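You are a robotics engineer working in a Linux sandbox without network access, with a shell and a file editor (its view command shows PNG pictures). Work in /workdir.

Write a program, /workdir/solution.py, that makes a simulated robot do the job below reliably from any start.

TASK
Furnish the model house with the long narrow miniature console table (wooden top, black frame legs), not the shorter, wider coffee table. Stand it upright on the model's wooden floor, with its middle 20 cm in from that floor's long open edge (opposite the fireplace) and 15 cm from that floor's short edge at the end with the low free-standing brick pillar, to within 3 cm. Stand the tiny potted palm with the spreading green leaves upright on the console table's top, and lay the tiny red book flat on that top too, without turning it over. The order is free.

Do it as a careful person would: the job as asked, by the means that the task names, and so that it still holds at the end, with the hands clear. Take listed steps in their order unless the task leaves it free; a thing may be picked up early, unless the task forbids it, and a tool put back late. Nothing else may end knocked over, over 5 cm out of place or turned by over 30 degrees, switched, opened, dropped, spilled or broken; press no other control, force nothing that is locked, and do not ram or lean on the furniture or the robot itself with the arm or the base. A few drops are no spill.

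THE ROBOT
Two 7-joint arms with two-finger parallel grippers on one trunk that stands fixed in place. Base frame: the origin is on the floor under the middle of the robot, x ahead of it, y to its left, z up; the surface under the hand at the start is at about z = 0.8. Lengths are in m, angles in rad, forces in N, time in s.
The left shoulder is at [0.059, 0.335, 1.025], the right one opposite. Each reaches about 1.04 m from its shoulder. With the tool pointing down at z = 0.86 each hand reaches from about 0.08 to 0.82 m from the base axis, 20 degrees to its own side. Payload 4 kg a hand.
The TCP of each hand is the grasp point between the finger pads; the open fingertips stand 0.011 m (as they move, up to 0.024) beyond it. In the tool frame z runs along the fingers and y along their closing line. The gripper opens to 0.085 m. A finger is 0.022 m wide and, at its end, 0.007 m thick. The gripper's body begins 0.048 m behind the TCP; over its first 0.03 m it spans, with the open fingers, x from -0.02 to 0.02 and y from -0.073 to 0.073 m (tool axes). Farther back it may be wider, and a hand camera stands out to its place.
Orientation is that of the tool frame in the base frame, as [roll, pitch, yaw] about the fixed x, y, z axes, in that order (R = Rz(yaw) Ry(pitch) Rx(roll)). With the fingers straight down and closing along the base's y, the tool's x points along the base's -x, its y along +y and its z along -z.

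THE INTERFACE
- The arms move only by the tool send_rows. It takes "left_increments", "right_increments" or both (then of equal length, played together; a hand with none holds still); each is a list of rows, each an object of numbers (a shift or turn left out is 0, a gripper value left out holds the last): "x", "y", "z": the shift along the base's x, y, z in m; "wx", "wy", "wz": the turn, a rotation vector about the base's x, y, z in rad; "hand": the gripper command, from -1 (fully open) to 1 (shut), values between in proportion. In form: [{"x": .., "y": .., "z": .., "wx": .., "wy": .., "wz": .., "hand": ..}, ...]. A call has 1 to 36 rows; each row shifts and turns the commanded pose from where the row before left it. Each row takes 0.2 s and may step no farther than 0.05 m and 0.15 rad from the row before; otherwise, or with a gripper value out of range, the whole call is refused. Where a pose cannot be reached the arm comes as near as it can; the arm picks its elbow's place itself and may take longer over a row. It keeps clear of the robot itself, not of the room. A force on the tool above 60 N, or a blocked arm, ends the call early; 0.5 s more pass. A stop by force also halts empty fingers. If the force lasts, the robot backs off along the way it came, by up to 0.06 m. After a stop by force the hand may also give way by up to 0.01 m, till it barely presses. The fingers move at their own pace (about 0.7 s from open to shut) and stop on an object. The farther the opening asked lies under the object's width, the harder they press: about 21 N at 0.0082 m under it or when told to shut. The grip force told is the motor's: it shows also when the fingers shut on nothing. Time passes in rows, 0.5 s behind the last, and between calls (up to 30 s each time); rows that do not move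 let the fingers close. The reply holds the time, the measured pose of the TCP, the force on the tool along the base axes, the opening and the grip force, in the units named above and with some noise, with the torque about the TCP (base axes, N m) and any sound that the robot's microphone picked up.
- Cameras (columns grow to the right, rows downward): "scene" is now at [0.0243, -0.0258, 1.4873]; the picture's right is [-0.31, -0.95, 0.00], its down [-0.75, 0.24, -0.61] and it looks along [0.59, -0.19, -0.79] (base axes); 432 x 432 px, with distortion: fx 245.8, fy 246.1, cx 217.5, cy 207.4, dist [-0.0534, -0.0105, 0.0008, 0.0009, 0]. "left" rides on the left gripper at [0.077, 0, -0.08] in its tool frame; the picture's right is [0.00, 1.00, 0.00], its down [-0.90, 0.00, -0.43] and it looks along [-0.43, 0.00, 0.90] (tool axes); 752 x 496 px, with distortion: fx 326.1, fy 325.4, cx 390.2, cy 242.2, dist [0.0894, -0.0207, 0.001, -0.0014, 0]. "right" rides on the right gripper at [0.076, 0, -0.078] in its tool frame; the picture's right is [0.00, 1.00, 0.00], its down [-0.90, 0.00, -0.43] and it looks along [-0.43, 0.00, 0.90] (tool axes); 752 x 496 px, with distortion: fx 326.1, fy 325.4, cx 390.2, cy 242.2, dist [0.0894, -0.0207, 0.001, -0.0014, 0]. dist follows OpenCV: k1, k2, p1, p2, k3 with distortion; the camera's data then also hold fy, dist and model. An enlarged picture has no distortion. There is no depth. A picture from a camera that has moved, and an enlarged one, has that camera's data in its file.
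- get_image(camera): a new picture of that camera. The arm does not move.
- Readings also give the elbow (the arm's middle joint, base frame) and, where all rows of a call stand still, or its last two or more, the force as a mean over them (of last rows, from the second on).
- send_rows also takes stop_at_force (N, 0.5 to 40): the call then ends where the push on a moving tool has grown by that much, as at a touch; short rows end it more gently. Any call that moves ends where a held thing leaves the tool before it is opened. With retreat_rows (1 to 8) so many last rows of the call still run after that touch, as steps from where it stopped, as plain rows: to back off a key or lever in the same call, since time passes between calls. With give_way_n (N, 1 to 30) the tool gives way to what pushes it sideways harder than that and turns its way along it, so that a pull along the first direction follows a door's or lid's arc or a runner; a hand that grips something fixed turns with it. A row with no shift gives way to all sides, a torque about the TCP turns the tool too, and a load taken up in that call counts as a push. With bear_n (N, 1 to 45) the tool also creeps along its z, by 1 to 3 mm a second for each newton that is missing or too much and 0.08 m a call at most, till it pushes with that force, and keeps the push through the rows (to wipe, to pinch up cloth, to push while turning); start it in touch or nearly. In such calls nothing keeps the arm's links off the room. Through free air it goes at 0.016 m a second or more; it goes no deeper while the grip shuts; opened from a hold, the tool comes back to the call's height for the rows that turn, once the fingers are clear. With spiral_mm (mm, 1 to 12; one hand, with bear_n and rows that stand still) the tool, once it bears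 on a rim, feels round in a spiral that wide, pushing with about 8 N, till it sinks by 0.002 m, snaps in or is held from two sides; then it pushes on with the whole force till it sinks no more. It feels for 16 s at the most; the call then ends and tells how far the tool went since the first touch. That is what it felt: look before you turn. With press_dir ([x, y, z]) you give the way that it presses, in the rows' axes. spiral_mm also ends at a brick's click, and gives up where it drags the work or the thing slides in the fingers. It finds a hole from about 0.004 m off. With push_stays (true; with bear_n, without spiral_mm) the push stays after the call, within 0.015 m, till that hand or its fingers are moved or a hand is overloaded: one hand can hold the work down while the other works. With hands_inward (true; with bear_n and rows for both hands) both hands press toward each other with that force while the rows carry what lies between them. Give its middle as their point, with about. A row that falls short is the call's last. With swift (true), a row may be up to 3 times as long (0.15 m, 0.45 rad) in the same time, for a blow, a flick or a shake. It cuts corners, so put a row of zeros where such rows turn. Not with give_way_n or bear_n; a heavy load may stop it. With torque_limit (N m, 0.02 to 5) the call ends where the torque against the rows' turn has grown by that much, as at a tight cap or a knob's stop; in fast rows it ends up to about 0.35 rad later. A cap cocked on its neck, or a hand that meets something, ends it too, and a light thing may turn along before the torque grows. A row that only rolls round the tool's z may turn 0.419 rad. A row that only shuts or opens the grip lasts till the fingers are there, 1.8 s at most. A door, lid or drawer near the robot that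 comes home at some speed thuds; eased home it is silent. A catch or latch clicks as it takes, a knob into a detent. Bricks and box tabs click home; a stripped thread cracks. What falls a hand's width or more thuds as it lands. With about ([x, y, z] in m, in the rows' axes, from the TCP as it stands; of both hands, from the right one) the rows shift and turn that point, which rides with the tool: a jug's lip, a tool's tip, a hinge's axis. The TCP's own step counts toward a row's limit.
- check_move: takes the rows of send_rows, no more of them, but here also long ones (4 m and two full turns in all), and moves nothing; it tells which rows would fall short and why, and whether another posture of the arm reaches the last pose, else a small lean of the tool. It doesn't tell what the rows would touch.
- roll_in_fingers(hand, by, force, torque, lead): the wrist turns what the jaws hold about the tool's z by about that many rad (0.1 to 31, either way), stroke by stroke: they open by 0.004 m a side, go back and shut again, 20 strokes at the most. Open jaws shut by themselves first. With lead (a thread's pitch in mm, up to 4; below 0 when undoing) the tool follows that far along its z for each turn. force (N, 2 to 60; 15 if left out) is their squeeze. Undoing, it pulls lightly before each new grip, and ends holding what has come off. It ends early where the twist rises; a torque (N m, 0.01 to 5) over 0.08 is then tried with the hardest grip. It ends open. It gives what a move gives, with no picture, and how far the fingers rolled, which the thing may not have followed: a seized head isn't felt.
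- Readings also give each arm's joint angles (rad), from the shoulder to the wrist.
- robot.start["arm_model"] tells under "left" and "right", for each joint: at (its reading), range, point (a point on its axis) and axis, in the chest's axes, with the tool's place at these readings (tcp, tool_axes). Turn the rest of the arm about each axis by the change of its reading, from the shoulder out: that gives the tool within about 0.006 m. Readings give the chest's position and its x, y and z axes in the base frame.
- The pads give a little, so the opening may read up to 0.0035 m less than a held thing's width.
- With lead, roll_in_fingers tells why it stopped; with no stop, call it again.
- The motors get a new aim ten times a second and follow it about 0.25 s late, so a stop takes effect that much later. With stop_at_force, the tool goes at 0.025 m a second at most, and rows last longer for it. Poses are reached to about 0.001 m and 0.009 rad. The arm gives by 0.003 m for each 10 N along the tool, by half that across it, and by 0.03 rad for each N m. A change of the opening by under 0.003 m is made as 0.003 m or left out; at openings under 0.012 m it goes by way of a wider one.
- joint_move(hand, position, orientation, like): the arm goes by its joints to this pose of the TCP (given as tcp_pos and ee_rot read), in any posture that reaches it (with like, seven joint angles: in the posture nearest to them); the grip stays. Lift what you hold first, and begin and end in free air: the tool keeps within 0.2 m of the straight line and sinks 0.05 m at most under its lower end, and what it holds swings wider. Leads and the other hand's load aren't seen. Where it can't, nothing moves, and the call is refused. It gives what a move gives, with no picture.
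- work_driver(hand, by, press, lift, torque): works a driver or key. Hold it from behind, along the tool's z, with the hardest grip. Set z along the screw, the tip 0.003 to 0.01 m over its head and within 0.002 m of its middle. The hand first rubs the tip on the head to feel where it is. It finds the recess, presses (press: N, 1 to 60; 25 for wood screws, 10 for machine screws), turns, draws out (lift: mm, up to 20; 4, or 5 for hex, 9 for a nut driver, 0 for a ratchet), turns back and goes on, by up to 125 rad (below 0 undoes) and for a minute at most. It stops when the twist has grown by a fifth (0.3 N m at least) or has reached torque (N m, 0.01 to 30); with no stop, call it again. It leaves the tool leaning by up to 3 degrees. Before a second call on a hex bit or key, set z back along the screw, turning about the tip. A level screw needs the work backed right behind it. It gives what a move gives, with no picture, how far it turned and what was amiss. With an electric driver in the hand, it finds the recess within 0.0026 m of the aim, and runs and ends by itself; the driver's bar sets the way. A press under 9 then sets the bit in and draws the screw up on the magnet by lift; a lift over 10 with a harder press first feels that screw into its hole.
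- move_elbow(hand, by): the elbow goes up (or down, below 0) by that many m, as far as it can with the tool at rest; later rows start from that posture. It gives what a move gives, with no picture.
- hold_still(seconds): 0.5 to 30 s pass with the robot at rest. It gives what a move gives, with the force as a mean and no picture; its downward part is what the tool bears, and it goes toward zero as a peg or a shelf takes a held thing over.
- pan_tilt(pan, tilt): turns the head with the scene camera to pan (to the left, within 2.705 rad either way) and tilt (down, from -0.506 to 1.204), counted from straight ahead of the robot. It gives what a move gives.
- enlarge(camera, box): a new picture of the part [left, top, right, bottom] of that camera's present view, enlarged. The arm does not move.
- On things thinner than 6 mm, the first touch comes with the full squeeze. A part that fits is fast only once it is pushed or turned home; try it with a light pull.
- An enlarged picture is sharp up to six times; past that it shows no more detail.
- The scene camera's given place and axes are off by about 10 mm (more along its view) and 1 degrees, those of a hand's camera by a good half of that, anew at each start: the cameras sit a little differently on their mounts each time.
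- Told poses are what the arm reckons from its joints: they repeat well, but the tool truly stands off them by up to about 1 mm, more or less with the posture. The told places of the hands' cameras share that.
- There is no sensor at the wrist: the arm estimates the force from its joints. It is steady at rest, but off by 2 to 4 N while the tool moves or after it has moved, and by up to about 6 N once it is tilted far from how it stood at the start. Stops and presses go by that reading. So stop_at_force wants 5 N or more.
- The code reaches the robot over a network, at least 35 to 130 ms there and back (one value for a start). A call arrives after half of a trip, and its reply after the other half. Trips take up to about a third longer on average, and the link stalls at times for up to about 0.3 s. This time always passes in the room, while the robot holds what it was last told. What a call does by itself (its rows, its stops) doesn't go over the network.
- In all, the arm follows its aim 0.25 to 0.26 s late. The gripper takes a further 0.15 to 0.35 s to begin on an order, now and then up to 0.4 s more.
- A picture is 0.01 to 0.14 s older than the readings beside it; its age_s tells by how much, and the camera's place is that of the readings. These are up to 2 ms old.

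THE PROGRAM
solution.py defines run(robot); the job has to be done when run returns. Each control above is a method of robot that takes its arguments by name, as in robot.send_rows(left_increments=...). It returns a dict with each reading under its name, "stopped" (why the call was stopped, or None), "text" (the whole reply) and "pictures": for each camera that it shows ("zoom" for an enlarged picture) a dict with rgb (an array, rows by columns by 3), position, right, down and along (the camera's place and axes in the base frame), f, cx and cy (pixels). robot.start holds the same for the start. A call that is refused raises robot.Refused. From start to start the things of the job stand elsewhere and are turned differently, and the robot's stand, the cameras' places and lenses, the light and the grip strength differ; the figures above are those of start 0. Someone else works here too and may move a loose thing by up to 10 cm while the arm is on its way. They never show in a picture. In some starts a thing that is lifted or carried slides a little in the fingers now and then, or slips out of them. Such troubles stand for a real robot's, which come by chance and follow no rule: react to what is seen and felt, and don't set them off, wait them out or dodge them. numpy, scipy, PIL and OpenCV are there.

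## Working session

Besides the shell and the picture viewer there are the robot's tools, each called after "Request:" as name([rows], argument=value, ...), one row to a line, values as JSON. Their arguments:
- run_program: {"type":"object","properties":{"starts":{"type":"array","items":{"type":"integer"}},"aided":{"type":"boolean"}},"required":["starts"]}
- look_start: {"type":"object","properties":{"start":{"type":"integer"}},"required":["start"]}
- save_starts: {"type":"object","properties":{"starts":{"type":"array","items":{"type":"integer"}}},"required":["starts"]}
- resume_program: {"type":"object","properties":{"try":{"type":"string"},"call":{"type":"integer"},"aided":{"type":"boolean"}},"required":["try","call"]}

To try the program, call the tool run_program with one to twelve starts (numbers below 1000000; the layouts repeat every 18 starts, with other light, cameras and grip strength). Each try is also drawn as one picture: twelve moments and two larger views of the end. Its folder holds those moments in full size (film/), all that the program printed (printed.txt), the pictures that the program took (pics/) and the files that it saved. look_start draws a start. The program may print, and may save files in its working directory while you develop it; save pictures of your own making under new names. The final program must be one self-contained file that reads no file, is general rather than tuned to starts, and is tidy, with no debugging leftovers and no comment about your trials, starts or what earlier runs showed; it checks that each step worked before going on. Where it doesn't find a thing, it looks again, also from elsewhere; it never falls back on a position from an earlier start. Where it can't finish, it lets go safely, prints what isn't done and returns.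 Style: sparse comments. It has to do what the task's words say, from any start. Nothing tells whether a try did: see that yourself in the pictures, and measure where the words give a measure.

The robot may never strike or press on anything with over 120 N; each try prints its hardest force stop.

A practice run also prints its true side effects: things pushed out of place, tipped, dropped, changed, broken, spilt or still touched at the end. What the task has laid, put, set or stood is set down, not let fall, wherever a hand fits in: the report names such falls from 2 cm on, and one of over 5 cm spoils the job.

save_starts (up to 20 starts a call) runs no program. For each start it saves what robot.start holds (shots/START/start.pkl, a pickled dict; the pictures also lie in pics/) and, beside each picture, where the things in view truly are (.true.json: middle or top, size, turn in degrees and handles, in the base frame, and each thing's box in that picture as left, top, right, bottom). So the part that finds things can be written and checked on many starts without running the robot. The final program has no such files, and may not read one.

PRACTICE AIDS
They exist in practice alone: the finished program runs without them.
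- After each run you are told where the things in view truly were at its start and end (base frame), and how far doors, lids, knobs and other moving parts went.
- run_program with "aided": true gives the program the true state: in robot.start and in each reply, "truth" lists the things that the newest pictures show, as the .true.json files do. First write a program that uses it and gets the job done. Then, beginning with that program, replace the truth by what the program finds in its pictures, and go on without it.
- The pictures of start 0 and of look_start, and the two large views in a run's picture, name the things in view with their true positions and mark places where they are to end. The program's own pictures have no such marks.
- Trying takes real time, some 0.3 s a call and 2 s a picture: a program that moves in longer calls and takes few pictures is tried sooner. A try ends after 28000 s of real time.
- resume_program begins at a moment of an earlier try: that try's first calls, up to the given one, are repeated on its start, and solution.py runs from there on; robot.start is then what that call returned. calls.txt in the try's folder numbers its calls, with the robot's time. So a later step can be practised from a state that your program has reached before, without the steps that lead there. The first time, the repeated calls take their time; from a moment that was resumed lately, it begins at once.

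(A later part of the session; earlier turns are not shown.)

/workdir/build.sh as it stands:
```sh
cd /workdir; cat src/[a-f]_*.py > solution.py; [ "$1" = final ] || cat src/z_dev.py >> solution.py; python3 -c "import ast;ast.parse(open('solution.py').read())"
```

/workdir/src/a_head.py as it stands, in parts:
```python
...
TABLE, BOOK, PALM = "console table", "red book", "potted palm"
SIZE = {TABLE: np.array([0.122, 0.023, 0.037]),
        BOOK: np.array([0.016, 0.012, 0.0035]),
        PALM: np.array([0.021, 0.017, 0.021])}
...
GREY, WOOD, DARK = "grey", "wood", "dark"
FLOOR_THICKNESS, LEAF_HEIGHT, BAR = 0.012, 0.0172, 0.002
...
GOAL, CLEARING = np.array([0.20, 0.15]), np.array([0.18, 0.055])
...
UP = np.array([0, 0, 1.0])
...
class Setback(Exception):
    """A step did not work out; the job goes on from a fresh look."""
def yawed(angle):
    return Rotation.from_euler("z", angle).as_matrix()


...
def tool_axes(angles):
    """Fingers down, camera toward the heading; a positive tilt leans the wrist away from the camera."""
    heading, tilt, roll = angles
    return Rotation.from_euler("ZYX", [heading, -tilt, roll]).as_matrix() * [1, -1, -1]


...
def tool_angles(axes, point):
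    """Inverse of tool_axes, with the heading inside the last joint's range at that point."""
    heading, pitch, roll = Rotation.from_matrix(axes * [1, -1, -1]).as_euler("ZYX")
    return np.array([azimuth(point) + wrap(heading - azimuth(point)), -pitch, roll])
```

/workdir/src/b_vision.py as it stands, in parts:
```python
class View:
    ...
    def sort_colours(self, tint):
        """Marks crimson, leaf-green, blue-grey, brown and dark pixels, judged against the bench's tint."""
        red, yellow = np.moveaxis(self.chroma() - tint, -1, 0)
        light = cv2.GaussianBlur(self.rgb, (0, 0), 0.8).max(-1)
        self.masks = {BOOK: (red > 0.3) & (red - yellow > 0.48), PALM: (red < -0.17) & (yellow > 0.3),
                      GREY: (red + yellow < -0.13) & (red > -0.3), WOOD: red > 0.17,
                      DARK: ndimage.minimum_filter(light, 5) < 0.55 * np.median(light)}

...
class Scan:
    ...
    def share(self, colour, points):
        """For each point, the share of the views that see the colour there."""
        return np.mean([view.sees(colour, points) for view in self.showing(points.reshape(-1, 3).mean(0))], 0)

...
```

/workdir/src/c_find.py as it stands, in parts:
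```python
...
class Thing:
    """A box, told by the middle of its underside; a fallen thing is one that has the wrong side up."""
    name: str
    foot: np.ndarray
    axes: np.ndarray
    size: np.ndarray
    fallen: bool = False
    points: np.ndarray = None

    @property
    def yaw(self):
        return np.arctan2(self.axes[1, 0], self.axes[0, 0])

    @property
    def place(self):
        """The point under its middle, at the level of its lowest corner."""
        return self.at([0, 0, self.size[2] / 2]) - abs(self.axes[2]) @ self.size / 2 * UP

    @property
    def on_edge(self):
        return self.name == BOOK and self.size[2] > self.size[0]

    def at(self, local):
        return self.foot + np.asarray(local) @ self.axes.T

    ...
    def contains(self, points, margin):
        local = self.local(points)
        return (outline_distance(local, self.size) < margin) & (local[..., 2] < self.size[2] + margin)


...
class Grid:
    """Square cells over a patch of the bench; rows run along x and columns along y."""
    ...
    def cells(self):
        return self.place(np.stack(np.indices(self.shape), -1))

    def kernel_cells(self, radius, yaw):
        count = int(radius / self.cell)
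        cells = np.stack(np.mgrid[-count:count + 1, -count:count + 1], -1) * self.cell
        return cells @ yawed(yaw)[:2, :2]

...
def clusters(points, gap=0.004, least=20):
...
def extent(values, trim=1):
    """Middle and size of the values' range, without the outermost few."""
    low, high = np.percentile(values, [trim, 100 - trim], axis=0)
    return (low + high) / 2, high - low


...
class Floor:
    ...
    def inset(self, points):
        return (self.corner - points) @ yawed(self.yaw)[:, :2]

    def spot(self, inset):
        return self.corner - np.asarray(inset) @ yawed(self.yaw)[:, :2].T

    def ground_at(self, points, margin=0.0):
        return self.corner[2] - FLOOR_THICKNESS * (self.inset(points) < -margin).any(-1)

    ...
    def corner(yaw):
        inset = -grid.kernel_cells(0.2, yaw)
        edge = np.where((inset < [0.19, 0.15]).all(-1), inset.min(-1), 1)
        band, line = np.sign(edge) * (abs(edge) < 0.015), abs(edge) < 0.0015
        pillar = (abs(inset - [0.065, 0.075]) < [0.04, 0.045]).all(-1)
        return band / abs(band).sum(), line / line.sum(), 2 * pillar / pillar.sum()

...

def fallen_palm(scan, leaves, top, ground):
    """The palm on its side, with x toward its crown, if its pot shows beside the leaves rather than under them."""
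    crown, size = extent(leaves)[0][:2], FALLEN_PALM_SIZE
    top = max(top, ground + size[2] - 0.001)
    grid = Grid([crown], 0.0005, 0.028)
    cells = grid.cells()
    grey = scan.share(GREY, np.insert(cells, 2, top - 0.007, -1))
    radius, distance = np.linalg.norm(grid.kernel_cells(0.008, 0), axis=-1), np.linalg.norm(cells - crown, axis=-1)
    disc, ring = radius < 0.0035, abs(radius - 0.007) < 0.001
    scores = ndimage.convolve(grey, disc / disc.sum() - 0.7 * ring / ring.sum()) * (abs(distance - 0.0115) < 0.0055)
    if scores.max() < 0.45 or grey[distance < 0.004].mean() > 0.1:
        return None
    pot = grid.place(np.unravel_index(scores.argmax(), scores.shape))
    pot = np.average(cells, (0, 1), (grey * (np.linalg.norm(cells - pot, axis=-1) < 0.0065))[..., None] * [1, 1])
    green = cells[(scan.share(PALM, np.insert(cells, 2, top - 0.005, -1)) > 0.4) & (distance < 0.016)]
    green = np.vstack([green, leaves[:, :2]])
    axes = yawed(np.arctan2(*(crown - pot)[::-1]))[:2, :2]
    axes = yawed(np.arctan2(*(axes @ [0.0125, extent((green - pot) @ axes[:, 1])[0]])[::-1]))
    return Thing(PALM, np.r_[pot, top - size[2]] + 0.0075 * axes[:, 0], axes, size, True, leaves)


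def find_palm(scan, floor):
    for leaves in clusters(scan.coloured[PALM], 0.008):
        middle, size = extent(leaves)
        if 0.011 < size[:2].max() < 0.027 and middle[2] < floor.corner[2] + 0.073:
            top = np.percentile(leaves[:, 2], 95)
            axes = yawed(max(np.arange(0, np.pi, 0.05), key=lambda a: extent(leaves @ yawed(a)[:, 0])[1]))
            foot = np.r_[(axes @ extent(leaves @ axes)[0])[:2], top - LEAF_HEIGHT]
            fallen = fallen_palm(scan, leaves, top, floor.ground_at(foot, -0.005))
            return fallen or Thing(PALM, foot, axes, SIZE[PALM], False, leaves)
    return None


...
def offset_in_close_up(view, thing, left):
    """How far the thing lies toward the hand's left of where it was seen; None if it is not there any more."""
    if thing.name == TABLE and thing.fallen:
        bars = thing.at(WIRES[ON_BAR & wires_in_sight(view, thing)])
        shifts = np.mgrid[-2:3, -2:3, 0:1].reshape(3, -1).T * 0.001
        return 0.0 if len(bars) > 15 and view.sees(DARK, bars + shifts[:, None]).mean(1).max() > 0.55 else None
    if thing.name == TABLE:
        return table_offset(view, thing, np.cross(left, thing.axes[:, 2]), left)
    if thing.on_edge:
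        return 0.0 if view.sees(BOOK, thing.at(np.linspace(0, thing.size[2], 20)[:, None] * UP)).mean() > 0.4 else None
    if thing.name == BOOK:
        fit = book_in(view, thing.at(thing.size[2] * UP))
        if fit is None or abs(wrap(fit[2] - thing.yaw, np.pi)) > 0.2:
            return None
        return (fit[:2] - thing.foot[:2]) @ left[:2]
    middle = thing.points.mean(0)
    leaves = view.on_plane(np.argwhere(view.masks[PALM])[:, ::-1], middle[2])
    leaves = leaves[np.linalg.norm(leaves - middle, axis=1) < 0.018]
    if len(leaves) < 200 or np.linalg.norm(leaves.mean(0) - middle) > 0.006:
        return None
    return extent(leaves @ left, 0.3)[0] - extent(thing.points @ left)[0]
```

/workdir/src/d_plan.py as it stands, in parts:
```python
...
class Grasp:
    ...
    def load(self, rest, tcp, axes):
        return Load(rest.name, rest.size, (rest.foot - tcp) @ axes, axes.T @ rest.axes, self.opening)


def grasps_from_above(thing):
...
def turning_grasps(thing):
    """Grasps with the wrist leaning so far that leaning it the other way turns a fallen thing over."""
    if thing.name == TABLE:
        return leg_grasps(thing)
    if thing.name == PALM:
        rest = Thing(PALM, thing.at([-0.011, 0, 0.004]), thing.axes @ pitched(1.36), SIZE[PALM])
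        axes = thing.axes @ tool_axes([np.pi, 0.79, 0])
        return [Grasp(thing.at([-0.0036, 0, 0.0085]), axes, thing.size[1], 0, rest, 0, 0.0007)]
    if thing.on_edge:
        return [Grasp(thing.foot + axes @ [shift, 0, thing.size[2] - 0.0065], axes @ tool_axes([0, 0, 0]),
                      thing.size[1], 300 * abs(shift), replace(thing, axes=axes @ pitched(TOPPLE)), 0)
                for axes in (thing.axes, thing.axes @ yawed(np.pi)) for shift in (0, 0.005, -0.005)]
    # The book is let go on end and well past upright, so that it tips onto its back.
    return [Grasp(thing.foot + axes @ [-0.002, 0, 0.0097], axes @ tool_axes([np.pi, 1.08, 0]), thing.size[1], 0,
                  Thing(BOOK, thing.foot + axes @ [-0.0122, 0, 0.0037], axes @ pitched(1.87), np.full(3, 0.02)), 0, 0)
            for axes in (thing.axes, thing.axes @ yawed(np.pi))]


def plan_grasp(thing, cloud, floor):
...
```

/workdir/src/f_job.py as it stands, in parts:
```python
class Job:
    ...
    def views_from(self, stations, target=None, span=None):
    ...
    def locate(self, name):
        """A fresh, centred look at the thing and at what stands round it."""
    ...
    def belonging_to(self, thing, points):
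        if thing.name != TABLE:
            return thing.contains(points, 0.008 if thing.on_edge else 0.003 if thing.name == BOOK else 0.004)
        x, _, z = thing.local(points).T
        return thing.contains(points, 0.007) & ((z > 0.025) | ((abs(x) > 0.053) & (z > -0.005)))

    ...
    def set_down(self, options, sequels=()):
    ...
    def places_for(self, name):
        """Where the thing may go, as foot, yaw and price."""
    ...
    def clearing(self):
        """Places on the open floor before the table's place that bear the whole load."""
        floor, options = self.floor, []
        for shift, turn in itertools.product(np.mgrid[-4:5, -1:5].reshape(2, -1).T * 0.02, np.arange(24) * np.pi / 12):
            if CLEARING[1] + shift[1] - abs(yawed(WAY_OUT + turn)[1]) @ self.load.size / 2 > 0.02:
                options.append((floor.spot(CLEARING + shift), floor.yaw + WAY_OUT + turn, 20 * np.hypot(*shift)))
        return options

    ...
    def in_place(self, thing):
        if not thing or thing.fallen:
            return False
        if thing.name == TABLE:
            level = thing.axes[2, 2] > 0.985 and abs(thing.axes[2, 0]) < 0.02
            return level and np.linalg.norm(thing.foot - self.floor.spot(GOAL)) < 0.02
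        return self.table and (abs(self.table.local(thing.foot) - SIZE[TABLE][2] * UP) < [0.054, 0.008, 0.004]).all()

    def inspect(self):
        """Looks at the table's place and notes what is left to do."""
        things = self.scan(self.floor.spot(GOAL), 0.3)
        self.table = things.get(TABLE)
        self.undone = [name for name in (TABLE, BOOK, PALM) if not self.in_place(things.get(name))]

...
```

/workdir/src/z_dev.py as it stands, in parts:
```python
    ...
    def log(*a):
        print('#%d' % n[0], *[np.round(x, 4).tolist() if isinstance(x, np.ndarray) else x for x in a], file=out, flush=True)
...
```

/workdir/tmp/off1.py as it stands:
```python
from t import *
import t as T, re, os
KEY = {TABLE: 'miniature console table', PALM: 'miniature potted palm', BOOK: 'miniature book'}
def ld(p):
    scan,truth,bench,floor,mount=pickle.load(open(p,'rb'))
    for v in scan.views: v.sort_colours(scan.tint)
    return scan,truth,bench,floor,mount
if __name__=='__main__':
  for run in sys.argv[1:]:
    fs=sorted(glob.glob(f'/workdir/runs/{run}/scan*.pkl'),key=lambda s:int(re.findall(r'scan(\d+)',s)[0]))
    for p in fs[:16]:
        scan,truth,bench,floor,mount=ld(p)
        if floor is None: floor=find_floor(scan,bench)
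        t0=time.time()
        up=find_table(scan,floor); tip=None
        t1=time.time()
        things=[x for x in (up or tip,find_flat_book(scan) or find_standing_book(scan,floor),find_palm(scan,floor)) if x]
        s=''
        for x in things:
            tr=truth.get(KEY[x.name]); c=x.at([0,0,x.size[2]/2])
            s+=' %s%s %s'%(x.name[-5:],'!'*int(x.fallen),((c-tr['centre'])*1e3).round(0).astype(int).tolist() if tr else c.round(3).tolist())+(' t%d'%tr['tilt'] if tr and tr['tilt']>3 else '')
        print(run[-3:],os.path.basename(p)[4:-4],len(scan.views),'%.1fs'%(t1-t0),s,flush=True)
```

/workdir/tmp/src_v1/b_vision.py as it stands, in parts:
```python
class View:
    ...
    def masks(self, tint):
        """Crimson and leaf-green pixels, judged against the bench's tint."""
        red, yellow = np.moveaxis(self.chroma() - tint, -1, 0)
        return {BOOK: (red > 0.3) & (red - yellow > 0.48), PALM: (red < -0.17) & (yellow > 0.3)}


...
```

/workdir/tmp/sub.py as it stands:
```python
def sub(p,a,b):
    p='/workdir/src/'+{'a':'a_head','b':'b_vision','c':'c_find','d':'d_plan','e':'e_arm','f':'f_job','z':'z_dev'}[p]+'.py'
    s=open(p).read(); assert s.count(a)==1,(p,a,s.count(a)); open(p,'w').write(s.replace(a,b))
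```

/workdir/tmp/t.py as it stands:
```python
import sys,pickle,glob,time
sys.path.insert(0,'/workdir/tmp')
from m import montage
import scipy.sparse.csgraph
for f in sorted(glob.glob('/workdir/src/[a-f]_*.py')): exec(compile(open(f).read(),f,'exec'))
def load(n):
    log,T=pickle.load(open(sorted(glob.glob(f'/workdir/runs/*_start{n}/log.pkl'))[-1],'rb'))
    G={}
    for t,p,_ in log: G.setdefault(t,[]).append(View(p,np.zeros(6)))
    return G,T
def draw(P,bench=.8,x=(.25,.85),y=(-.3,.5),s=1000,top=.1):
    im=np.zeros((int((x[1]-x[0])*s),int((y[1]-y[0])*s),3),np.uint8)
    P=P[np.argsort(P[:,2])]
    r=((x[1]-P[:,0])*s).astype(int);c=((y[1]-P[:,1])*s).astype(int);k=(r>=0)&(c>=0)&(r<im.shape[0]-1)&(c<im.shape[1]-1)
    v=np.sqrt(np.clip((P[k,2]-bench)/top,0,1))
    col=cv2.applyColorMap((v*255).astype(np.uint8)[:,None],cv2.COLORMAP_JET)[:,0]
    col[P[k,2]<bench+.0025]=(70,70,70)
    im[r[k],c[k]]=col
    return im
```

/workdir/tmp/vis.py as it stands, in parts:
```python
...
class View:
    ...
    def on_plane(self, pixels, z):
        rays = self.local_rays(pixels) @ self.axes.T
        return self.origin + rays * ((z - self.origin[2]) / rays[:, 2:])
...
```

View /workdir/tmp/a.png

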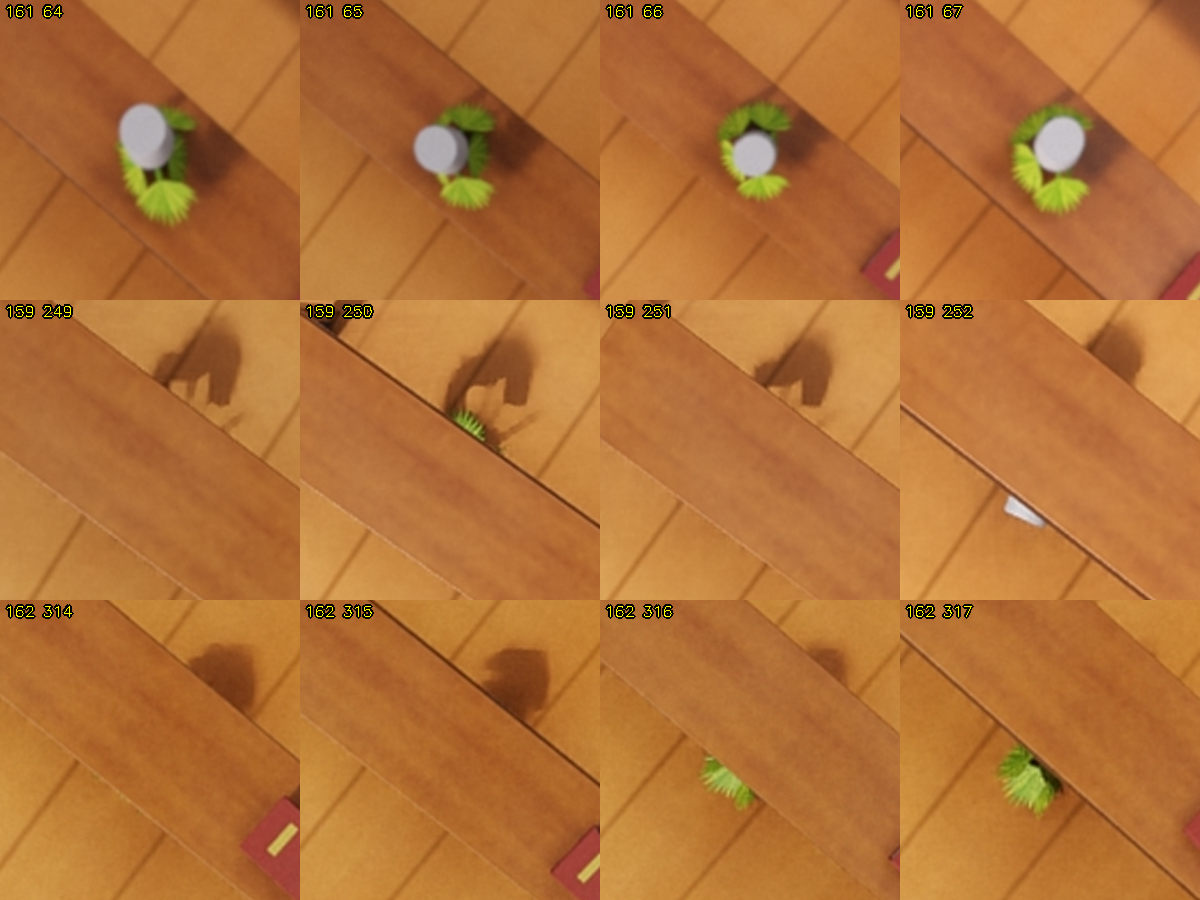

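```bash
cd /workdir/tmp && cat p1.py && cat > u1.py <<'E'
from off1 import *
def measure(scan):
    for leaves in clusters(scan.coloured[PALM], 0.008):
        middle, size = extent(leaves)
        if 0.011 < size[:2].max() < 0.027 and middle[2] < .885:
            near=scan.points[np.linalg.norm((scan.points-middle)[:,:2],axis=1)<.009]
            top=np.percentile(near[:,2],95)
            grid=Grid([middle],.0005,.009); cells=np.insert(grid.cells(),2,top,-1)
            g=scan.share(GREY,cells); disc=np.linalg.norm(grid.kernel_cells(.004,0),axis=-1)<.003
            return ndimage.convolve(g,disc/disc.sum(),mode='constant').max().round(2), np.round((top-np.percentile(leaves[:,2],[10,50,90]))*1e3,1), round(top,4), len(leaves), (size*1e3).round(1)
if __name__=='__main__':
    print(measure(ld('s161_end.pkl')[0]))
    out=[]
    for p in sorted(glob.glob('/workdir/runs/*/scan*.pkl')):
        try:
            if os.path.getsize(p)>2e7: continue
            scan,truth,bench,floor,mount=pickle.load(open(p,'rb'))
        except Exception: continue
        t=truth.get(KEY[PALM])
        if not t or len(scan.coloured[PALM])<20: continue
        for v in scan.views: v.sort_colours(scan.tint)
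        m=measure(scan)
        if m: out.append((float(m[0]),p[-21:-4].replace('/scan',':')[-7:],round(t['tilt']),m[1].tolist()))
    print(len(out)); print([o for o in sorted(out)[::-1] if o[2]<20][:6]); print([o for o in sorted(out)[::-1] if o[2]>=20][:10])
E
timeout 560 python u1.py
```

```text
from off1 import *
E={0:[],1:[]};bad=[]
fs=sorted(glob.glob('/workdir/runs/02[5-9]*/scan*.pkl'))
for p in fs[int(sys.argv[1])::2]:
    scan,truth,bench,floor,mount=pickle.load(open(p,'rb')); t=truth.get(KEY[PALM])
    if floor is None or not t or sum(v.shows(np.array(t['centre']),40) for v in scan.views)<4: continue
    for v in scan.views: v.sort_colours(scan.tint)
    th=find_palm(scan,floor); tag=p[14:17]+'_'+p[-15:-4].replace('/scan',':')
    if th is None or th.fallen!=(t['tilt']>40): bad.append((tag,t['tilt'],th and th.fallen)); continue
    E[int(th.fallen)].append(np.r_[(th.foot-t['centre'])*1e3])
for k in E: print(k,len(E[k]),np.percentile(E[k],[0,5,50,95,100],axis=0).round(1).tolist())
print(len(bad),bad[:20])
(np.float64(1.0), array([16. ,  9.8,  1.1]), np.float64(0.8701), 182, array([16.1, 17.6, 18. ]))
342
[(0.6, '122:287', 0, [5.1, 3.0, 0.3]), (0.59, '122:224', 0, [4.2, 2.6, 0.2]), (0.57, '122:266', 0, [3.8, 2.1, 0.3]), (0.57, '122:161', 0, [4.1, 2.5, 0.2]), (0.55, '122:203', 0, [4.8, 2.9, 0.4]), (0.54, '122:182', 0, [5.1, 2.8, 0.2])]
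[(0.76, '122:138', 74, [9.2, 5.4, 1.4]), (0.7, '122:257', 74, [8.6, 5.2, 0.5]), (0.68, '122:298', 74, [10.2, 6.2, 1.3]), (0.68, '122:146', 74, [9.7, 3.9, 0.2]), (0.67, '128:148', 77, [9.4, 5.5, 0.5]), (0.67, '120:496', 73, [10.5, 5.2, 0.6]), (0.67, '106:196', 79, [8.9, 3.4, 0.3]), (0.66, '120:611', 73, [7.5, 3.1, 0.8]), (0.65, '122:236', 79, [8.2, 4.7, 0.7]), (0.65, '106:228', 79, [8.8, 4.2, 0.2])]
```

```bash
cd /workdir/tmp && python - <<'E'
from sub import sub
sub('c','''    def at(self, local):''','''    @property
    def on_crown(self):
        return self.name == PALM and self.fallen and self.size[2] == SIZE[PALM][2]

    def at(self, local):''')
sub('c','''def fallen_palm(scan, leaves, top, ground):''','''def pot_scores(grid, grey):
    """How much each cell looks like the middle of a grey patch of the pot's size."""
    radius = np.linalg.norm(grid.kernel_cells(0.008, 0), axis=-1)
    disc, ring = radius < 0.0035, abs(radius - 0.007) < 0.001
    return ndimage.convolve(grey, disc / disc.sum() - 0.7 * ring / ring.sum())


def standing_palm(leaves, ground, fallen=False):
    axes = yawed(max(np.arange(0, np.pi, 0.05), key=lambda a: extent(leaves @ yawed(a)[:, 0])[1]))
    return Thing(PALM, np.r_[(axes @ extent(leaves @ axes)[0])[:2], ground], axes, SIZE[PALM], fallen, leaves)


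def upturned_palm(scan, leaves):
    """The palm on its crown, if the pot's base shows high above the leaves."""
    middle = extent(leaves)[0]
    top = np.percentile(scan.points[np.linalg.norm(scan.points - middle, axis=1) < 0.018, 2], 95)
    grid = Grid([middle], 0.0005, 0.018)
    cells = np.insert(grid.cells(), 2, top, -1)
    green = cells[scan.share(PALM, cells - 0.016 * UP) > 0.4] - 0.016 * UP
    high = 0.012 < top - np.percentile(leaves[:, 2], 10) < 0.022
    if high and len(green) > 100 and pot_scores(grid, scan.share(GREY, cells)).max() > 0.75:
        return standing_palm(green, top - SIZE[PALM][2], fallen=True)
    return None


def fallen_palm(scan, leaves, top, ground):''')
sub('c','''    radius, distance = np.linalg.norm(grid.kernel_cells(0.008, 0), axis=-1), np.linalg.norm(cells - crown, axis=-1)
    disc, ring = radius < 0.0035, abs(radius - 0.007) < 0.001
    scores = ndimage.convolve(grey, disc / disc.sum() - 0.7 * ring / ring.sum()) * (abs(distance - 0.0115) < 0.0055)
''','''    distance = np.linalg.norm(cells - crown, axis=-1)
    scores = pot_scores(grid, grey) * (abs(distance - 0.0115) < 0.0055)
''')
sub('c','''            axes = yawed(max(np.arange(0, np.pi, 0.05), key=lambda a: extent(leaves @ yawed(a)[:, 0])[1]))
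            foot = np.r_[(axes @ extent(leaves @ axes)[0])[:2], top - LEAF_HEIGHT]
            fallen = fallen_palm(scan, leaves, top, floor.ground_at(foot, -0.005))
            return fallen or Thing(PALM, foot, axes, SIZE[PALM], False, leaves)
''','''            return (upturned_palm(scan, leaves) or fallen_palm(scan, leaves, top, floor.ground_at(middle, -0.005))
                    or standing_palm(leaves, top - LEAF_HEIGHT))
''')
sub('d','''    if thing.on_edge:
        return []
''','''    if thing.on_edge or thing.on_crown:
        return []
''')
sub('d','''    if thing.name == PALM:
        rest = Thing(PALM, thing.at([-0.011''','''    if thing.on_crown:
        leaning = [(grasp, grasp.axes @ tool_axes([0, 1.08, 0]).T)
                   for grasp in grasps_from_above(replace(thing, fallen=False))]
        return [replace(grasp, rest=Thing(PALM, grasp.tips - 0.0097 * axes[:, 2], axes, np.full(3, 0.025)))
                for grasp, axes in leaning if axes[2, 2] < 0.5]
    if thing.name == PALM:
        rest = Thing(PALM, thing.at([-0.011''')
E
sh ../build.sh; cat > u2.py <<'E'
from off1 import *
scan,_,b,floor,_=ld('s161_end.pkl'); t=find_palm(scan,floor); print(t.foot,t.fallen,t.on_crown,len(t.points),extent(t.points@t.axes)[1])
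g=plan_grasp(t,scan.points[~t.contains(scan.points,.004)],floor); print(g.tcp,tool_angles(g.axes,g.tcp),g.width,g.rest.axes[2])
E
python u2.py; (OMP_NUM_THREADS=1 python p1.py 0 & OMP_NUM_THREADS=1 python p1.py 1; wait) 2>&1 | tail
```

```text
[ 0.50913623 -0.20296583  0.84864011] True True 402 [0.01675343 0.01168244 0.        ]
[ 0.50924603 -0.20330007  0.87464011] [ 0.31740429 -0.          0.        ] 0.018825586472966768 [-0.88195781  0.          0.47132836]
0 38 [[-1.3, -1.4, -12.7], [-0.9, -1.2, -12.4], [-0.0, -0.1, -10.6], [1.2, 0.8, -9.3], [1.5, 1.4, -8.4]]
1 43 [[-1.0, -1.4, -8.8], [-0.6, -0.6, -8.1], [-0.2, -0.3, -7.0], [0.8, 0.7, -5.3], [1.3, 1.0, -3.4]]
0 []
0 40 [[-1.5, -1.7, -12.2], [-1.2, -1.0, -11.9], [-0.3, 0.1, -10.1], [1.0, 1.1, -9.1], [1.3, 1.2, -8.5]]
1 41 [[-1.1, -1.6, -8.8], [-1.0, -1.3, -8.1], [0.1, -0.3, -6.0], [0.8, 0.5, -3.6], [1.3, 0.6, -3.2]]
0 []
```

```bash
cd /workdir/tmp && grep -c on_crown ../src/c_find.py ../src/d_plan.py; grep -c make_way ../src/f_job.py; python - <<'E'
from sub import sub
sub('a','''GOAL, CLEARING = np.array([0.20, 0.15]), np.array([0.18, 0.055])''','''GOAL, CLEARING, PARKING = np.array([[0.20, 0.15], [0.18, 0.055], [0.19, 0.025]])''')
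sub('d','''def plan_grasp(thing, cloud, floor):
''','''def plan_grasp(thing, cloud, floor):
    """The best grasp that the hand has room for, if there is any."""
''')
sub('d','''    if best[1] is None:
        raise Setback(f"no room to take the {thing.name}")
''','')
sub('f','''    def take(self, thing):
        arm, name = self.arm, thing.name
        cloud = self.cloud
        grasp = plan_grasp(thing, cloud[~self.belonging_to(thing, cloud)], self.floor)
''','''    def grasp_for(self, thing):
        cloud = self.cloud
        return plan_grasp(thing, cloud[~self.belonging_to(thing, cloud)], self.floor)

    def take(self, thing):
        arm, name, grasp = self.arm, thing.name, self.grasp_for(thing)
        if not grasp:
            raise Setback(f"no room to take the {name}")
''')
sub('f','''        return options

    def handle(self, thing):''','''        return [option for option in options if self.load.name == TABLE or not self.on_tables_place(option[0])]

    def on_tables_place(self, point):
        return (abs(self.floor.inset(point) - GOAL) < [0.1, 0.05]).all() and point[2] < self.floor.corner[2] + 0.015

    def barred_by_table(self, name, thing):
        """Whether a small thing lies under the table, or so close to it that the hand does not fit."""
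        if name == TABLE or name not in self.last_seen or not self.table.contains(self.last_seen[name], 0.08):
            return False
        if thing:
            return self.on_tables_place(thing.place) and not self.grasp_for(thing)
        x, y, _ = self.floor.spot(GOAL - [0, 0.24])
        view, = self.views_from([(x, y, self.floor.yaw, 0.25)], self.table.foot, 0.25)
        view.sort_colours(self.tint)
        marks = view.on_plane(np.argwhere(view.masks[name])[:, ::-1], self.floor.corner[2] + 0.005)
        return self.table.contains(marks, 0.015).sum() > 50

    def make_way(self):
        """Moves the table, with what is on it, to the floor's edge."""
        floor, table = self.floor, self.locate(TABLE)
        if table.fallen:
            self.handle(table)
            return
        self.take(table)
        self.set_down([(floor.spot(PARKING + shift), floor.yaw + k * np.pi, 100 * np.hypot(*shift))
                       for shift in itertools.product((0, -0.01, 0.01), (0, 0.01, 0.02)) for k in range(2)])

    def handle(self, thing):''')
sub('f','''        if not thing.fallen:
            self.set_down(self.places_for(thing.name))
            return
''','''        if not thing.fallen:
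            waiting = thing.name != TABLE and TABLE in self.undone
            self.set_down(self.clearing() if waiting else self.places_for(thing.name))
            return
''')
sub('f','''if not self.in_place(things.get(name))]
''','''if not self.in_place(things.get(name))]
        return things
''')
sub('f','''        self.inspect()
        due = [TABLE] if TABLE in self.undone else self.undone
        for name in due:
            if self.tries_left[name] > 0:
                self.tries_left[name] -= 1
                thing = self.locate(name)
                if self.in_place(thing):
                    raise Setback(f"the looks at the {name} disagree")
                self.handle(thing)
                return True
        return False
''','''        things = self.inspect()
        in_the_way = [name for name in things if name != TABLE and self.on_tables_place(things[name].place)]
        due = in_the_way + [TABLE] if TABLE in self.undone else self.undone
        name = next((name for name in due if self.tries_left[name] > 0), None)
        if not name:
            return False
        self.tries_left[name] -= 1
        if name != TABLE and TABLE in self.undone:
            self.table = self.locate(TABLE)
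        if self.barred_by_table(name, things.get(name)):
            self.make_way()
            return True
        thing = self.locate(name)
        if self.in_place(thing):
            raise Setback(f"the looks at the {name} disagree")
        self.handle(thing)
        return True
''')
sub('z','''lambda g, t, c, f: log('grasp',''','''lambda g, t, c, f: log('no grasp') if not g else log('grasp',''')
E
cd .. && sh build.sh && awk 'length>120{print FILENAME": "FNR}' src/[a-f]*.py; for r in 159:284 162:442 161:171; do echo $r; awk -v a=${r#*:} '$1>=a && $1<=a+13' runs/033_start${r%:*}/calls.txt | tr '\n' ';'; echo; done
```

```text
../src/c_find.py:1
../src/d_plan.py:2
0
159:284
284 498.4 s enlarge;285 501.1 s send_rows;286 504.1 s send_rows;287 505.2 s send_rows;288 506.4 s send_rows;289 514.6 s send_rows;290 515.6 s send_rows;291 517.8 s send_rows;292 519.6 s send_rows;293 521.4 s send_rows;294 524.1 s send_rows;295 524.2 s enlarge;296 525.6 s send_rows;297 525.7 s enlarge;
162:442
442 789.8 s enlarge;443 792.5 s send_rows;444 795.5 s send_rows;445 796.6 s send_rows;446 798.2 s send_rows;447 801.2 s send_rows;448 802.2 s send_rows;449 804.4 s send_rows;450 806.2 s send_rows;451 807.8 s send_rows;452 810.5 s send_rows;453 810.6 s enlarge;454 812.0 s send_rows;455 812.0 s enlarge;
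161:171
171 306.1 s enlarge;172 308.8 s send_rows;173 311.3 s send_rows;174 312.5 s send_rows;175 313.7 s send_rows;176 321.5 s send_rows;177 324.9 s send_rows;178 326.1 s send_rows;179 328.3 s send_rows;180 330.2 s send_rows;181 332.0 s send_rows;182 334.8 s send_rows;183 334.9 s enlarge;184 336.3 s send_rows;
```

```bash
cd /workdir/tmp && python - <<'E'
from sub import sub
sub('f','''        if name == TABLE or name not in self.last_seen or not self.table.contains(self.last_seen[name], 0.08):''','''        if name == TABLE or not self.table.contains(self.last_seen.get(name, self.table.foot), 0.12):''')
E
cd .. && sh build.sh
```

```text
(no output)
```

Request:
resume_program(try="033_start159", call=294, aided=true)

```text
start 159: the program ran to its end; ended at 1614 s after 674 calls; force stops 0; side effects: none; picture: runs/034_start159/film.png
truly, at the start (base frame, m): miniature console table middle [0.56, 0.013, 0.818], turned 92.0 degrees; model right room floor top [0.435, -0.15, 0.812], turned 90.0 degrees; miniature potted palm middle [0.638, 0.135, 0.811], turned 30.0 degrees; miniature console top top [0.56, 0.013, 0.837], turned 92.0 degrees; miniature book middle [0.609, 0.187, 0.802], turned -150.0 degrees; miniature grey sofa middle [0.456, -0.305, 0.832], turned 94.0 degrees; miniature armchair middle [0.425, 0.015, 0.818], turned -175.0 degrees; miniature floor lamp middle [0.495, 0.15, 0.841], turned 90.0 degrees; keep box lid middle [0.244, 0.2, 0.858], turned to -0.0 degrees (shut 0.0, open 105.0); resin armchair print middle [0.415, 0.311, 0.822], turned -180.0 degrees; floor veneer strip middle [0.38, 0.207, 0.801], turned -178.0 degrees; floor veneer strip middle [0.38, 0.175, 0.801], turned -180.0 degrees; miniature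 armchair middle [0.42, 0.095, 0.818], turned 170.0 degrees; miniature log middle [0.313, -0.32, 0.844], turned 90.0 degrees; miniature log middle [0.311, -0.328, 0.847], turned 90.0 degrees; soft dusting brush middle [0.525, 0.246, 0.805], turned 179.0 degrees
truly, at the end (base frame, m): miniature console table middle [0.45, -0.197, 0.831], turned 90.0 degrees; model right room floor top [0.435, -0.15, 0.812], turned 90.0 degrees; miniature potted palm middle [0.454, -0.197, 0.86], turned -62.0 degrees; miniature console top top [0.45, -0.197, 0.849], turned 90.0 degrees; miniature book middle [0.42, -0.197, 0.851], turned -90.0 degrees; miniature armchair middle [0.425, 0.017, 0.818], turned -175.0 degrees; miniature box tree middle [0.303, -0.313, 0.928], turned 90.0 degrees; miniature armchair middle [0.42, 0.095, 0.818], turned 170.0 degrees; miniature coffee table middle [0.54, 0.062, 0.81], turned 88.0 degrees; miniature rug middle [0.276, 0.038, 0.801], its own corners [[0.346, -0.017, 0.801], [0.347, 0.082, 0.801], [0.208, 0.09, 0.801], [0.207, -0.008, 0.801]], 100% lying open; miniature grey sofa middle [0.456, -0.305, 0.832], turned 94.0 degrees; miniature log middle [0.313, -0.32, 0.844], turned 90.0 degrees; miniature floor lamp middle [0.495, 0.15, 0.841], turned 90.0 degrees; miniature log middle [0.31, -0.315, 0.834], turned 90.0 degrees; miniature log middle [0.311, -0.328, 0.847], turned 90.0 degrees; miniature log middle [0.31, -0.335, 0.844], turned 90.0 degrees
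truly, parts that move: keep box lid turns from 0 (shut) to 105 (open) degrees: -0 at the start, -0 to -0 on the way, -0 at the end; miniature lamp switch slides from 0 (shut) to 4 (open) mm: 0 at the start, 0 to 0 on the way, 0 at the end
Setback: the potted palm slipped out
Setback: the potted palm slipped out
Setback: the potted palm slipped out
Setback: the potted palm slipped out
Setback: the potted palm slipped out
Setback: the potted palm slipped out
Done.
```

Request:
resume_program(try="033_start161", call=182, aided=true)

```text
start 161: the program ran to its end; ended at 1487 s after 699 calls; force stops 0; side effects: none; picture: runs/035_start161/film.png
truly, at the start (base frame, m): miniature console table middle [0.625, -0.02, 0.818], turned 92.0 degrees; model right room floor top [0.485, -0.15, 0.812], turned 90.0 degrees; miniature potted palm middle [0.54, 0.012, 0.811], turned 179.0 degrees; miniature console top top [0.625, -0.02, 0.837], turned 92.0 degrees; miniature book middle [0.645, 0.146, 0.802], turned -13.0 degrees; miniature grey sofa middle [0.506, -0.305, 0.832], turned 94.0 degrees; keep box lid middle [0.294, 0.2, 0.858], turned to -0.0 degrees (shut 0.0, open 105.0); miniature armchair middle [0.47, 0.095, 0.818], turned 170.0 degrees; model house middle [0.5, -0.41, 1.006], turned 90.0 degrees; miniature floor lamp middle [0.545, 0.15, 0.841], turned 90.0 degrees; miniature armchair middle [0.475, 0.015, 0.818], turned -175.0 degrees; floor veneer strip middle [0.43, 0.175, 0.801], turned -180.0 degrees; floor veneer strip middle [0.43, 0.207, 0.801], turned -178.0 degrees; wooden keep box middle [0.29, 0.2, 0.827], turned 90.0 degrees; miniature lamp switch middle [0.558, 0.148, 0.803], slid to 0.0 (shut 0.0, open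 0.004); resin armchair print middle [0.465, 0.311, 0.822], turned -180.0 degrees
truly, at the end (base frame, m): miniature console table middle [0.5, -0.198, 0.831], turned 90.0 degrees; model right room floor top [0.485, -0.15, 0.812], turned 90.0 degrees; miniature potted palm middle [0.505, -0.198, 0.86], turned -69.0 degrees; miniature console top top [0.5, -0.198, 0.849], turned 90.0 degrees; miniature book middle [0.466, -0.197, 0.851], turned -90.0 degrees; miniature box tree middle [0.353, -0.313, 0.928], turned 90.0 degrees; miniature armchair middle [0.475, 0.015, 0.818], turned -175.0 degrees; miniature rug middle [0.326, 0.038, 0.801], its own corners [[0.396, -0.017, 0.801], [0.397, 0.082, 0.801], [0.258, 0.09, 0.801], [0.257, -0.008, 0.801]], 100% lying open; miniature armchair middle [0.47, 0.095, 0.818], turned 170.0 degrees; miniature log middle [0.363, -0.32, 0.844], turned 90.0 degrees; miniature log middle [0.361, -0.328, 0.847], turned 90.0 degrees; miniature log middle [0.36, -0.315, 0.834], turned 90.0 degrees; miniature grey sofa middle [0.506, -0.305, 0.832], turned 94.0 degrees; miniature log middle [0.36, -0.335, 0.844], turned 90.0 degrees; miniature log middle [0.363, -0.327, 0.834], turned 90.0 degrees; miniature coffee table middle [0.59, 0.065, 0.81], turned 87.0 degrees
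truly, parts that move: keep box lid turns from 0 (shut) to 105 (open) degrees: -0 at the start, -0 to -0 on the way, -0 at the end; miniature lamp switch slides from 0 (shut) to 4 (open) mm: 0 at the start, 0 to 0 on the way, 0 at the end; curing box door turns from 0 (shut) to 115 (open) degrees: 0 at the start, 0 to 0 on the way, 0 at the end
Setback: the potted palm slipped out
Setback: the potted palm slipped out
Setback: the potted palm slipped out
Setback: the potted palm slipped out
Setback: the potted palm slipped out
Setback: the potted palm slipped out
Setback: the potted palm slipped out
Done.
```

```bash
cd /workdir && for r in 034_start159 035_start161; do grep -v "undone\|offset\|changed by\| way " runs/$r/dev.txt | sed "s/('table', \[[^]]*\], [-0-9]*, [0-9]*, /(T /" | cut -c1-250 | head -44; echo; done
```

```text
#38 scan 19
#38 survey 0.804 [0.449, -0.1967, 0.816] [0.1332, 2.6545, -11.9845, 5.8895, -4.0348, -1.3733]
#46 scan 4 (T ([0.449, -0.197, 0.831], 90.0, 0)) (' book', [0.4184, -0.1968, 0.8517], -180, 0, ([0.419, -0.198, 0.851], -90.0, 0))
#56 scan 4 (T ([0.449, -0.197, 0.831], 90.0, 0)) (' book', [0.4186, -0.1968, 0.8518], -180, 0, ([0.419, -0.198, 0.851], -90.0, 0))
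#56 grasp console table [0.448, -0.1964, 0.8599] [-0.0, -0.0, 0.0] 0.023 0.033 left 0 rate 13.9
#62 picked console table [0.4484, -0.1974, 0.8599] [0.003, 0.005, 0.0016] 0.0237 19.7 ([0.449, -0.198, 0.831], 90.0, 0)
#62 place [0.459, -0.0717, 0.816] 0.0
#64 carried console table [0.4591, -0.0717, 0.8754] [0.002, 0.003, -0.0016] 0.0237 20.2 ([0.46, -0.072, 0.846], 90.0, 0)
#65 touch True off -0.9
#77 scan 4 (T ([0.461, -0.072, 0.831], 90.0, 0)) (' palm!', [0.4753, -0.1972, 0.8156], -75, 0, ([0.476, -0.199, 0.818], 21.0, 79))
#85 scan 4 (T ([0.461, -0.072, 0.831], 90.0, 0)) (' book', [0.4295, -0.0715, 0.8516], 180, 0, ([0.431, -0.072, 0.851], -90.0, 0))
#85 grasp potted palm [0.476, -0.2011, 0.8406] [-1.3161, -0.0, 0.0] 0.021 0.031 left 1 rate 14.1
#93 scan 4 (T ([0.461, -0.072, 0.831], 90.0, 0)) (' palm!', [0.475, -0.1974, 0.8165], -80, 0, ([0.476, -0.199, 0.818], 21.0, 79))
#93 grasp potted palm [0.4758, -0.2013, 0.8415] [-1.3881, -0.0, 0.0] 0.021 0.031 left 1 rate 14.1
#98 touch False off -3.7
#101 picked potted palm [0.4762, -0.2011, 0.8412] [-1.393, -0.002, -0.0056] 0.0203 18.0 ([0.476, -0.199, 0.818], 20.0, 79)
#101 place [0.449, -0.1417, 0.816] 1.46
#103 carried potted palm [0.4486, -0.1384, 0.8494] [1.454, 0.003, -0.0056] 0.02 17.0 ([0.448, -0.142, 0.825], -179.0, 79)
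#104 touch True off 2.0
#116 scan 4 (T ([0.461, -0.072, 0.831], 90.0, 0)) (' palm!', [0.4488, -0.1406, 0.815], 81, 0, ([0.449, -0.142, 0.818], -177.0, 79))
#124 scan 4 (T ([0.461, -0.072, 0.831], 90.0, 0)) (' book', [0.4297, -0.0715, 0.8513], 0, 0, ([0.431, -0.072, 0.851], -90.0, 0)) (' palm!', [0.4486, -0.1403, 0.815], 82, 0, ([0.449, -0.142, 0.818], -177.0, 79))
#124 grasp console table [0.4591, -0.0714, 0.8594] [0.0087, -0.0, 0.0] 0.023 0.033 left 0 rate 14.0
#130 picked console table [0.4593, -0.0726, 0.8599] [0.007, -0.004, -0.0066] 0.0237 19.3 ([0.461, -0.073, 0.831], 91.0, 0)
#130 place [0.449, -0.1967, 0.816] 0.0
#132 carried console table [0.449, -0.1967, 0.8749] [-0.002, -0.002, -0.0056] 0.0237 19.3 ([0.45, -0.197, 0.846], 90.0, 0)
#133 touch True off -1.5
#145 scan 4 (T ([0.45, -0.197, 0.831], 90.0, 0)) (' book', [0.4195, -0.1956, 0.8508], 180, 0, ([0.42, -0.197, 0.851], -90.0, 0)) (' palm!', [0.4488, -0.1407, 0.8153], 81, 0, ([0.449, -0.142, 0.818], -177.0, 79))
#153 scan 4 (T ([0.45, -0.197, 0.831], 90.0, 0)) (' book', [0.4195, -0.1952, 0.8512], 180, 0, ([0.42, -0.197, 0.851], -90.0, 0)) (' palm!', [0.4487, -0.1406, 0.815], 81, 0, ([0.449, -0.142, 0.818], -177.0, 79))
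#153 grasp potted palm [0.4507, -0.1273, 0.8404] [-1.7216, 0.79, 0.0] 0.021 0.031 left 0 rate 11.3
#161 touch False off -2.4
#164 picked potted palm [0.4507, -0.1273, 0.84] [-1.719, 0.784, 0.0036] 0.0203 16.6 ([0.449, -0.142, 0.818], -177.0, 79)
#164 place [0.469, -0.1017, 0.816] 4.34
#167    stop: stopped in row 5 (left hand): the held thing left the tool; the commanded p [0.4547, -0.0622, 0.8629] 0.0168 0.1
#179 scan 4 (T ([0.45, -0.197, 0.831], 90.0, 0)) (' book', [0.4193, -0.1954, 0.8513], 180, 0, ([0.42, -0.197, 0.851], -90.0, 0))
#189 scan 4 (T ([0.45, -0.197, 0.831], 90.0, 0)) (' book', [0.4192, -0.1953, 0.8507], 180, 0, ([0.42, -0.197, 0.851], -90.0, 0)) (' palm!', [0.4296, -0.0196, 0.8015], 89, 0, ([0.436, -0.022, 0.81], 150.0, 162))
#197 scan 4 (' palm!', [0.4301, -0.0199, 0.8025], 77, 0, ([0.436, -0.022, 0.81], 150.0, 162))
#197 grasp potted palm [0.4292, -0.0229, 0.8285] [-1.5298, -0.0, 0.0] 0.0092 0.0152 left 0 rate -2.3
#203 touch True off 3.8
#206 picked potted palm [0.4351, -0.0227, 0.8348] [-1.522, 0.004, 0.0066] 0.0083 26.5 ([0.436, -0.023, 0.81], 152.0, 176)
#206 place [0.489, -0.1017, 0.816] 4.34
#209    stop: stopped in row 6 (left hand): the held thing left the tool; the commanded p [0.4705, -0.0859, 0.8615] 0.0051 0.0
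#223 scan 4 (T ([0.45, -0.197, 0.831], 90.0, 0)) (' book', [0.4195, -0.1956, 0.8512], 180, 0, ([0.42, -0.197, 0.851], -90.0, 0)) (' palm!', [0.4486, -0.116, 0.815], 44, 0, ([0.449, -0.117, 0.818], 146.0, 79))
#231 scan 4 (T ([0.45, -0.197, 0.831], 90.0, 0)) (' book', [0.4192, -0.1952, 0.8508], 180, 0, ([0.42, -0.197, 0.851], -90.0, 0)) (' palm!', [0.4487, -0.1162, 0.815], 40, 0, ([0.449, -0.117, 0.818], 146.0, 79))
#231 grasp potted palm [0.4517, -0.1135, 0.84] [0.7012, -0.0, 0.0] 0.021 0.031 left 1 rate 13.7

#38 scan 19
#38 survey 0.8003 [0.4998, -0.1978, 0.8123] [-0.5394, 7.2448, -6.9247, 4.2165, -6.6522, -9.6476]
#46 scan 4 (T ([0.501, -0.204, 0.831], 90.0, 0)) (' book', [0.4678, -0.2039, 0.8492], 0, 0, ([0.468, -0.204, 0.851], -90.0, 0)) (' palm!', [0.5087, -0.203, 0.8482], 135, 0, ([0.51, -0.203, 0.859], -60.0, 175))
#54 scan 4 (T ([0.501, -0.204, 0.831], 90.0, 0)) (' book', [0.4678, -0.204, 0.8485], 179, 0, ([0.468, -0.204, 0.851], -90.0, 0)) (' palm!', [0.5087, -0.2031, 0.8474], 135, 0, ([0.51, -0.203, 0.859], -60.0, 175))
#54 grasp potted palm [0.5087, -0.2031, 0.8734] [-2.3624, -0.0, 0.0] 0.019 0.029 left 0 rate 11.8
#59 touch True off 1.3
#62 picked potted palm [0.5092, -0.2034, 0.8745] [-2.363, 0.002, 0.0056] 0.0199 17.2 ([0.511, -0.203, 0.86], -59.0, 175)
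#62 place [0.5398, -0.1028, 0.8123] 4.34
#63    stop: stopped in row 6 (left hand): the held thing left the tool; the commanded p [0.5047, -0.1673, 0.8991] 0.0125 0.0
#75 scan 4 (T ([0.501, -0.204, 0.831], 90.0, 0)) (' book', [0.4676, -0.204, 0.8483], 180, 0, ([0.468, -0.204, 0.851], -90.0, 0))
#85 scan 4 (T ([0.501, -0.204, 0.831], 90.0, 0)) (' book', [0.4677, -0.2041, 0.8481], 0, 0, ([0.468, -0.204, 0.851], -90.0, 0))
#85 grasp console table [0.5013, -0.2042, 0.8569] [-0.0, -0.0, 0.0] 0.023 0.033 left 0 rate 13.9
#91 picked console table [0.5013, -0.2048, 0.8578] [-0.005, -0.0, -0.0056] 0.0235 17.1 ([0.501, -0.205, 0.831], 90.0, 0)
#91 place [0.5098, -0.0728, 0.8123] 0.0
#93 carried console table [0.51, -0.0727, 0.8696] [0.002, 0.002, 0.0036] 0.0235 17.3 ([0.51, -0.072, 0.843], 90.0, 0)
#94 touch True off 0.7
#106 scan 4 (T ([0.51, -0.073, 0.831], 90.0, 0)) (' palm!', [0.5235, -0.1982, 0.8116], -132, 0, ([0.523, -0.198, 0.819], 138.0, 77))
#114 scan 4 (T ([0.51, -0.073, 0.831], 90.0, 0)) (' book', [0.4764, -0.0727, 0.8494], 0, 0, ([0.476, -0.072, 0.851], -90.0, 0))
#114 grasp potted palm [0.5208, -0.2012, 0.8366] [-2.3021, -0.0, 0.0] 0.021 0.031 left 1 rate 13.8
#122 scan 4 (T ([0.51, -0.073, 0.831], 90.0, 0)) (' palm!', [0.5234, -0.198, 0.8118], -133, 0, ([0.523, -0.198, 0.819], 138.0, 77))
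#122 grasp potted palm [0.5207, -0.2009, 0.8368] [-2.314, -0.0, 0.0] 0.021 0.031 left 1 rate 13.8
#127 touch False off -0.2
#130 picked potted palm [0.5208, -0.2011, 0.8365] [-2.314, -0.0, 0.0016] 0.0204 17.3 ([0.523, -0.198, 0.819], 137.0, 77)
#130 place [0.4998, -0.1428, 0.8123] 1.46
#133 carried potted palm [0.5005, -0.1381, 0.841] [1.463, -0.0, -0.0016] 0.0204 17.9 ([0.5, -0.142, 0.824], -7.0, 77)
#134 touch True off 0.4
#146 scan 4 (T ([0.51, -0.073, 0.831], 90.0, 0)) (' palm!', [0.4998, -0.1418, 0.8113], 83, 0, ([0.5, -0.142, 0.819], -7.0, 77))
#154 scan 4 (T ([0.51, -0.073, 0.831], 90.0, 0)) (' book', [0.4763, -0.0728, 0.849], 0, 0, ([0.476, -0.072, 0.851], -90.0, 0)) (' palm!', [0.5, -0.1421, 0.8113], 81, 0, ([0.5, -0.142, 0.819], -7.0, 77))
#154 grasp console table [0.5102, -0.0733, 0.8572] [-0.0, -0.0, 0.0] 0.023 0.033 left 0 rate 14.0
#160 picked console table [0.5101, -0.0733, 0.8573] [-0.002, -0.003, 0.0004] 0.0235 18.3 ([0.51, -0.073, 0.831], 90.0, 0)
#160 place [0.4998, -0.1978, 0.8123] 0.0
#162 carried console table [0.5003, -0.1977, 0.8709] [-0.002, -0.003, 0.0004] 0.0235 17.5 ([0.5, -0.198, 0.844], 90.0, 0)
#163 touch True off 0.2
#175 scan 4 (T ([0.5, -0.198, 0.831], 90.0, 0)) (' book', [0.4666, -0.1975, 0.8486], 179, 0, ([0.466, -0.197, 0.851], -90.0, 0)) (' palm!', [0.5002, -0.1421, 0.8137], 80, 0, ([0.5, -0.142, 0.819], -7.0, 77))
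#183 scan 4 (T ([0.5, -0.198, 0.831], 90.0, 0)) (' book', [0.4667, -0.197, 0.8489], 0, 0, ([0.466, -0.197, 0.851], -90.0, 0)) (' palm!', [0.4999, -0.1416, 0.8129], 81, 0, ([0.5, -0.142, 0.819], -7.0, 77))
#183 grasp potted palm [0.502, -0.1283, 0.8383] [-1.7221, 0.79, 0.0] 0.021 0.031 left 0 rate 11.8
#192 touch True off -1.3
#195 picked potted palm [0.5019, -0.1285, 0.8376] [-1.728, 0.793, 0.0046] 0.0204 17.4 ([0.5, -0.143, 0.819], -8.0, 77)
#195 place [0.5198, -0.1028, 0.8123] 4.34
#203    stop: stopped in row 3 (left hand): the held thing left the tool; the commanded p [0.522, -0.0686, 0.86] 0.0168 0.1
#220 scan 4 (T ([0.5, -0.198, 0.831], 90.0, 0)) (' book', [0.4666, -0.1973, 0.848], 0, 0, ([0.466, -0.197, 0.851], -90.0, 0))
#230 scan 4 (T ([0.5, -0.198, 0.831], 90.0, 0)) (' book', [0.4667, -0.1967, 0.8487], 0, 0, ([0.466, -0.197, 0.851], -90.0, 0)) (' palm!', [0.5133, -0.0857, 0.8113], 18, 0, ([0.513, -0.085, 0.818], 119.0, 79))
#230 grasp potted palm [0.5171, -0.0845, 0.8363] [0.3113, -0.0, 0.0] 0.021 0.031 left 1 rate 13.9
#235 touch True off 0.4
```

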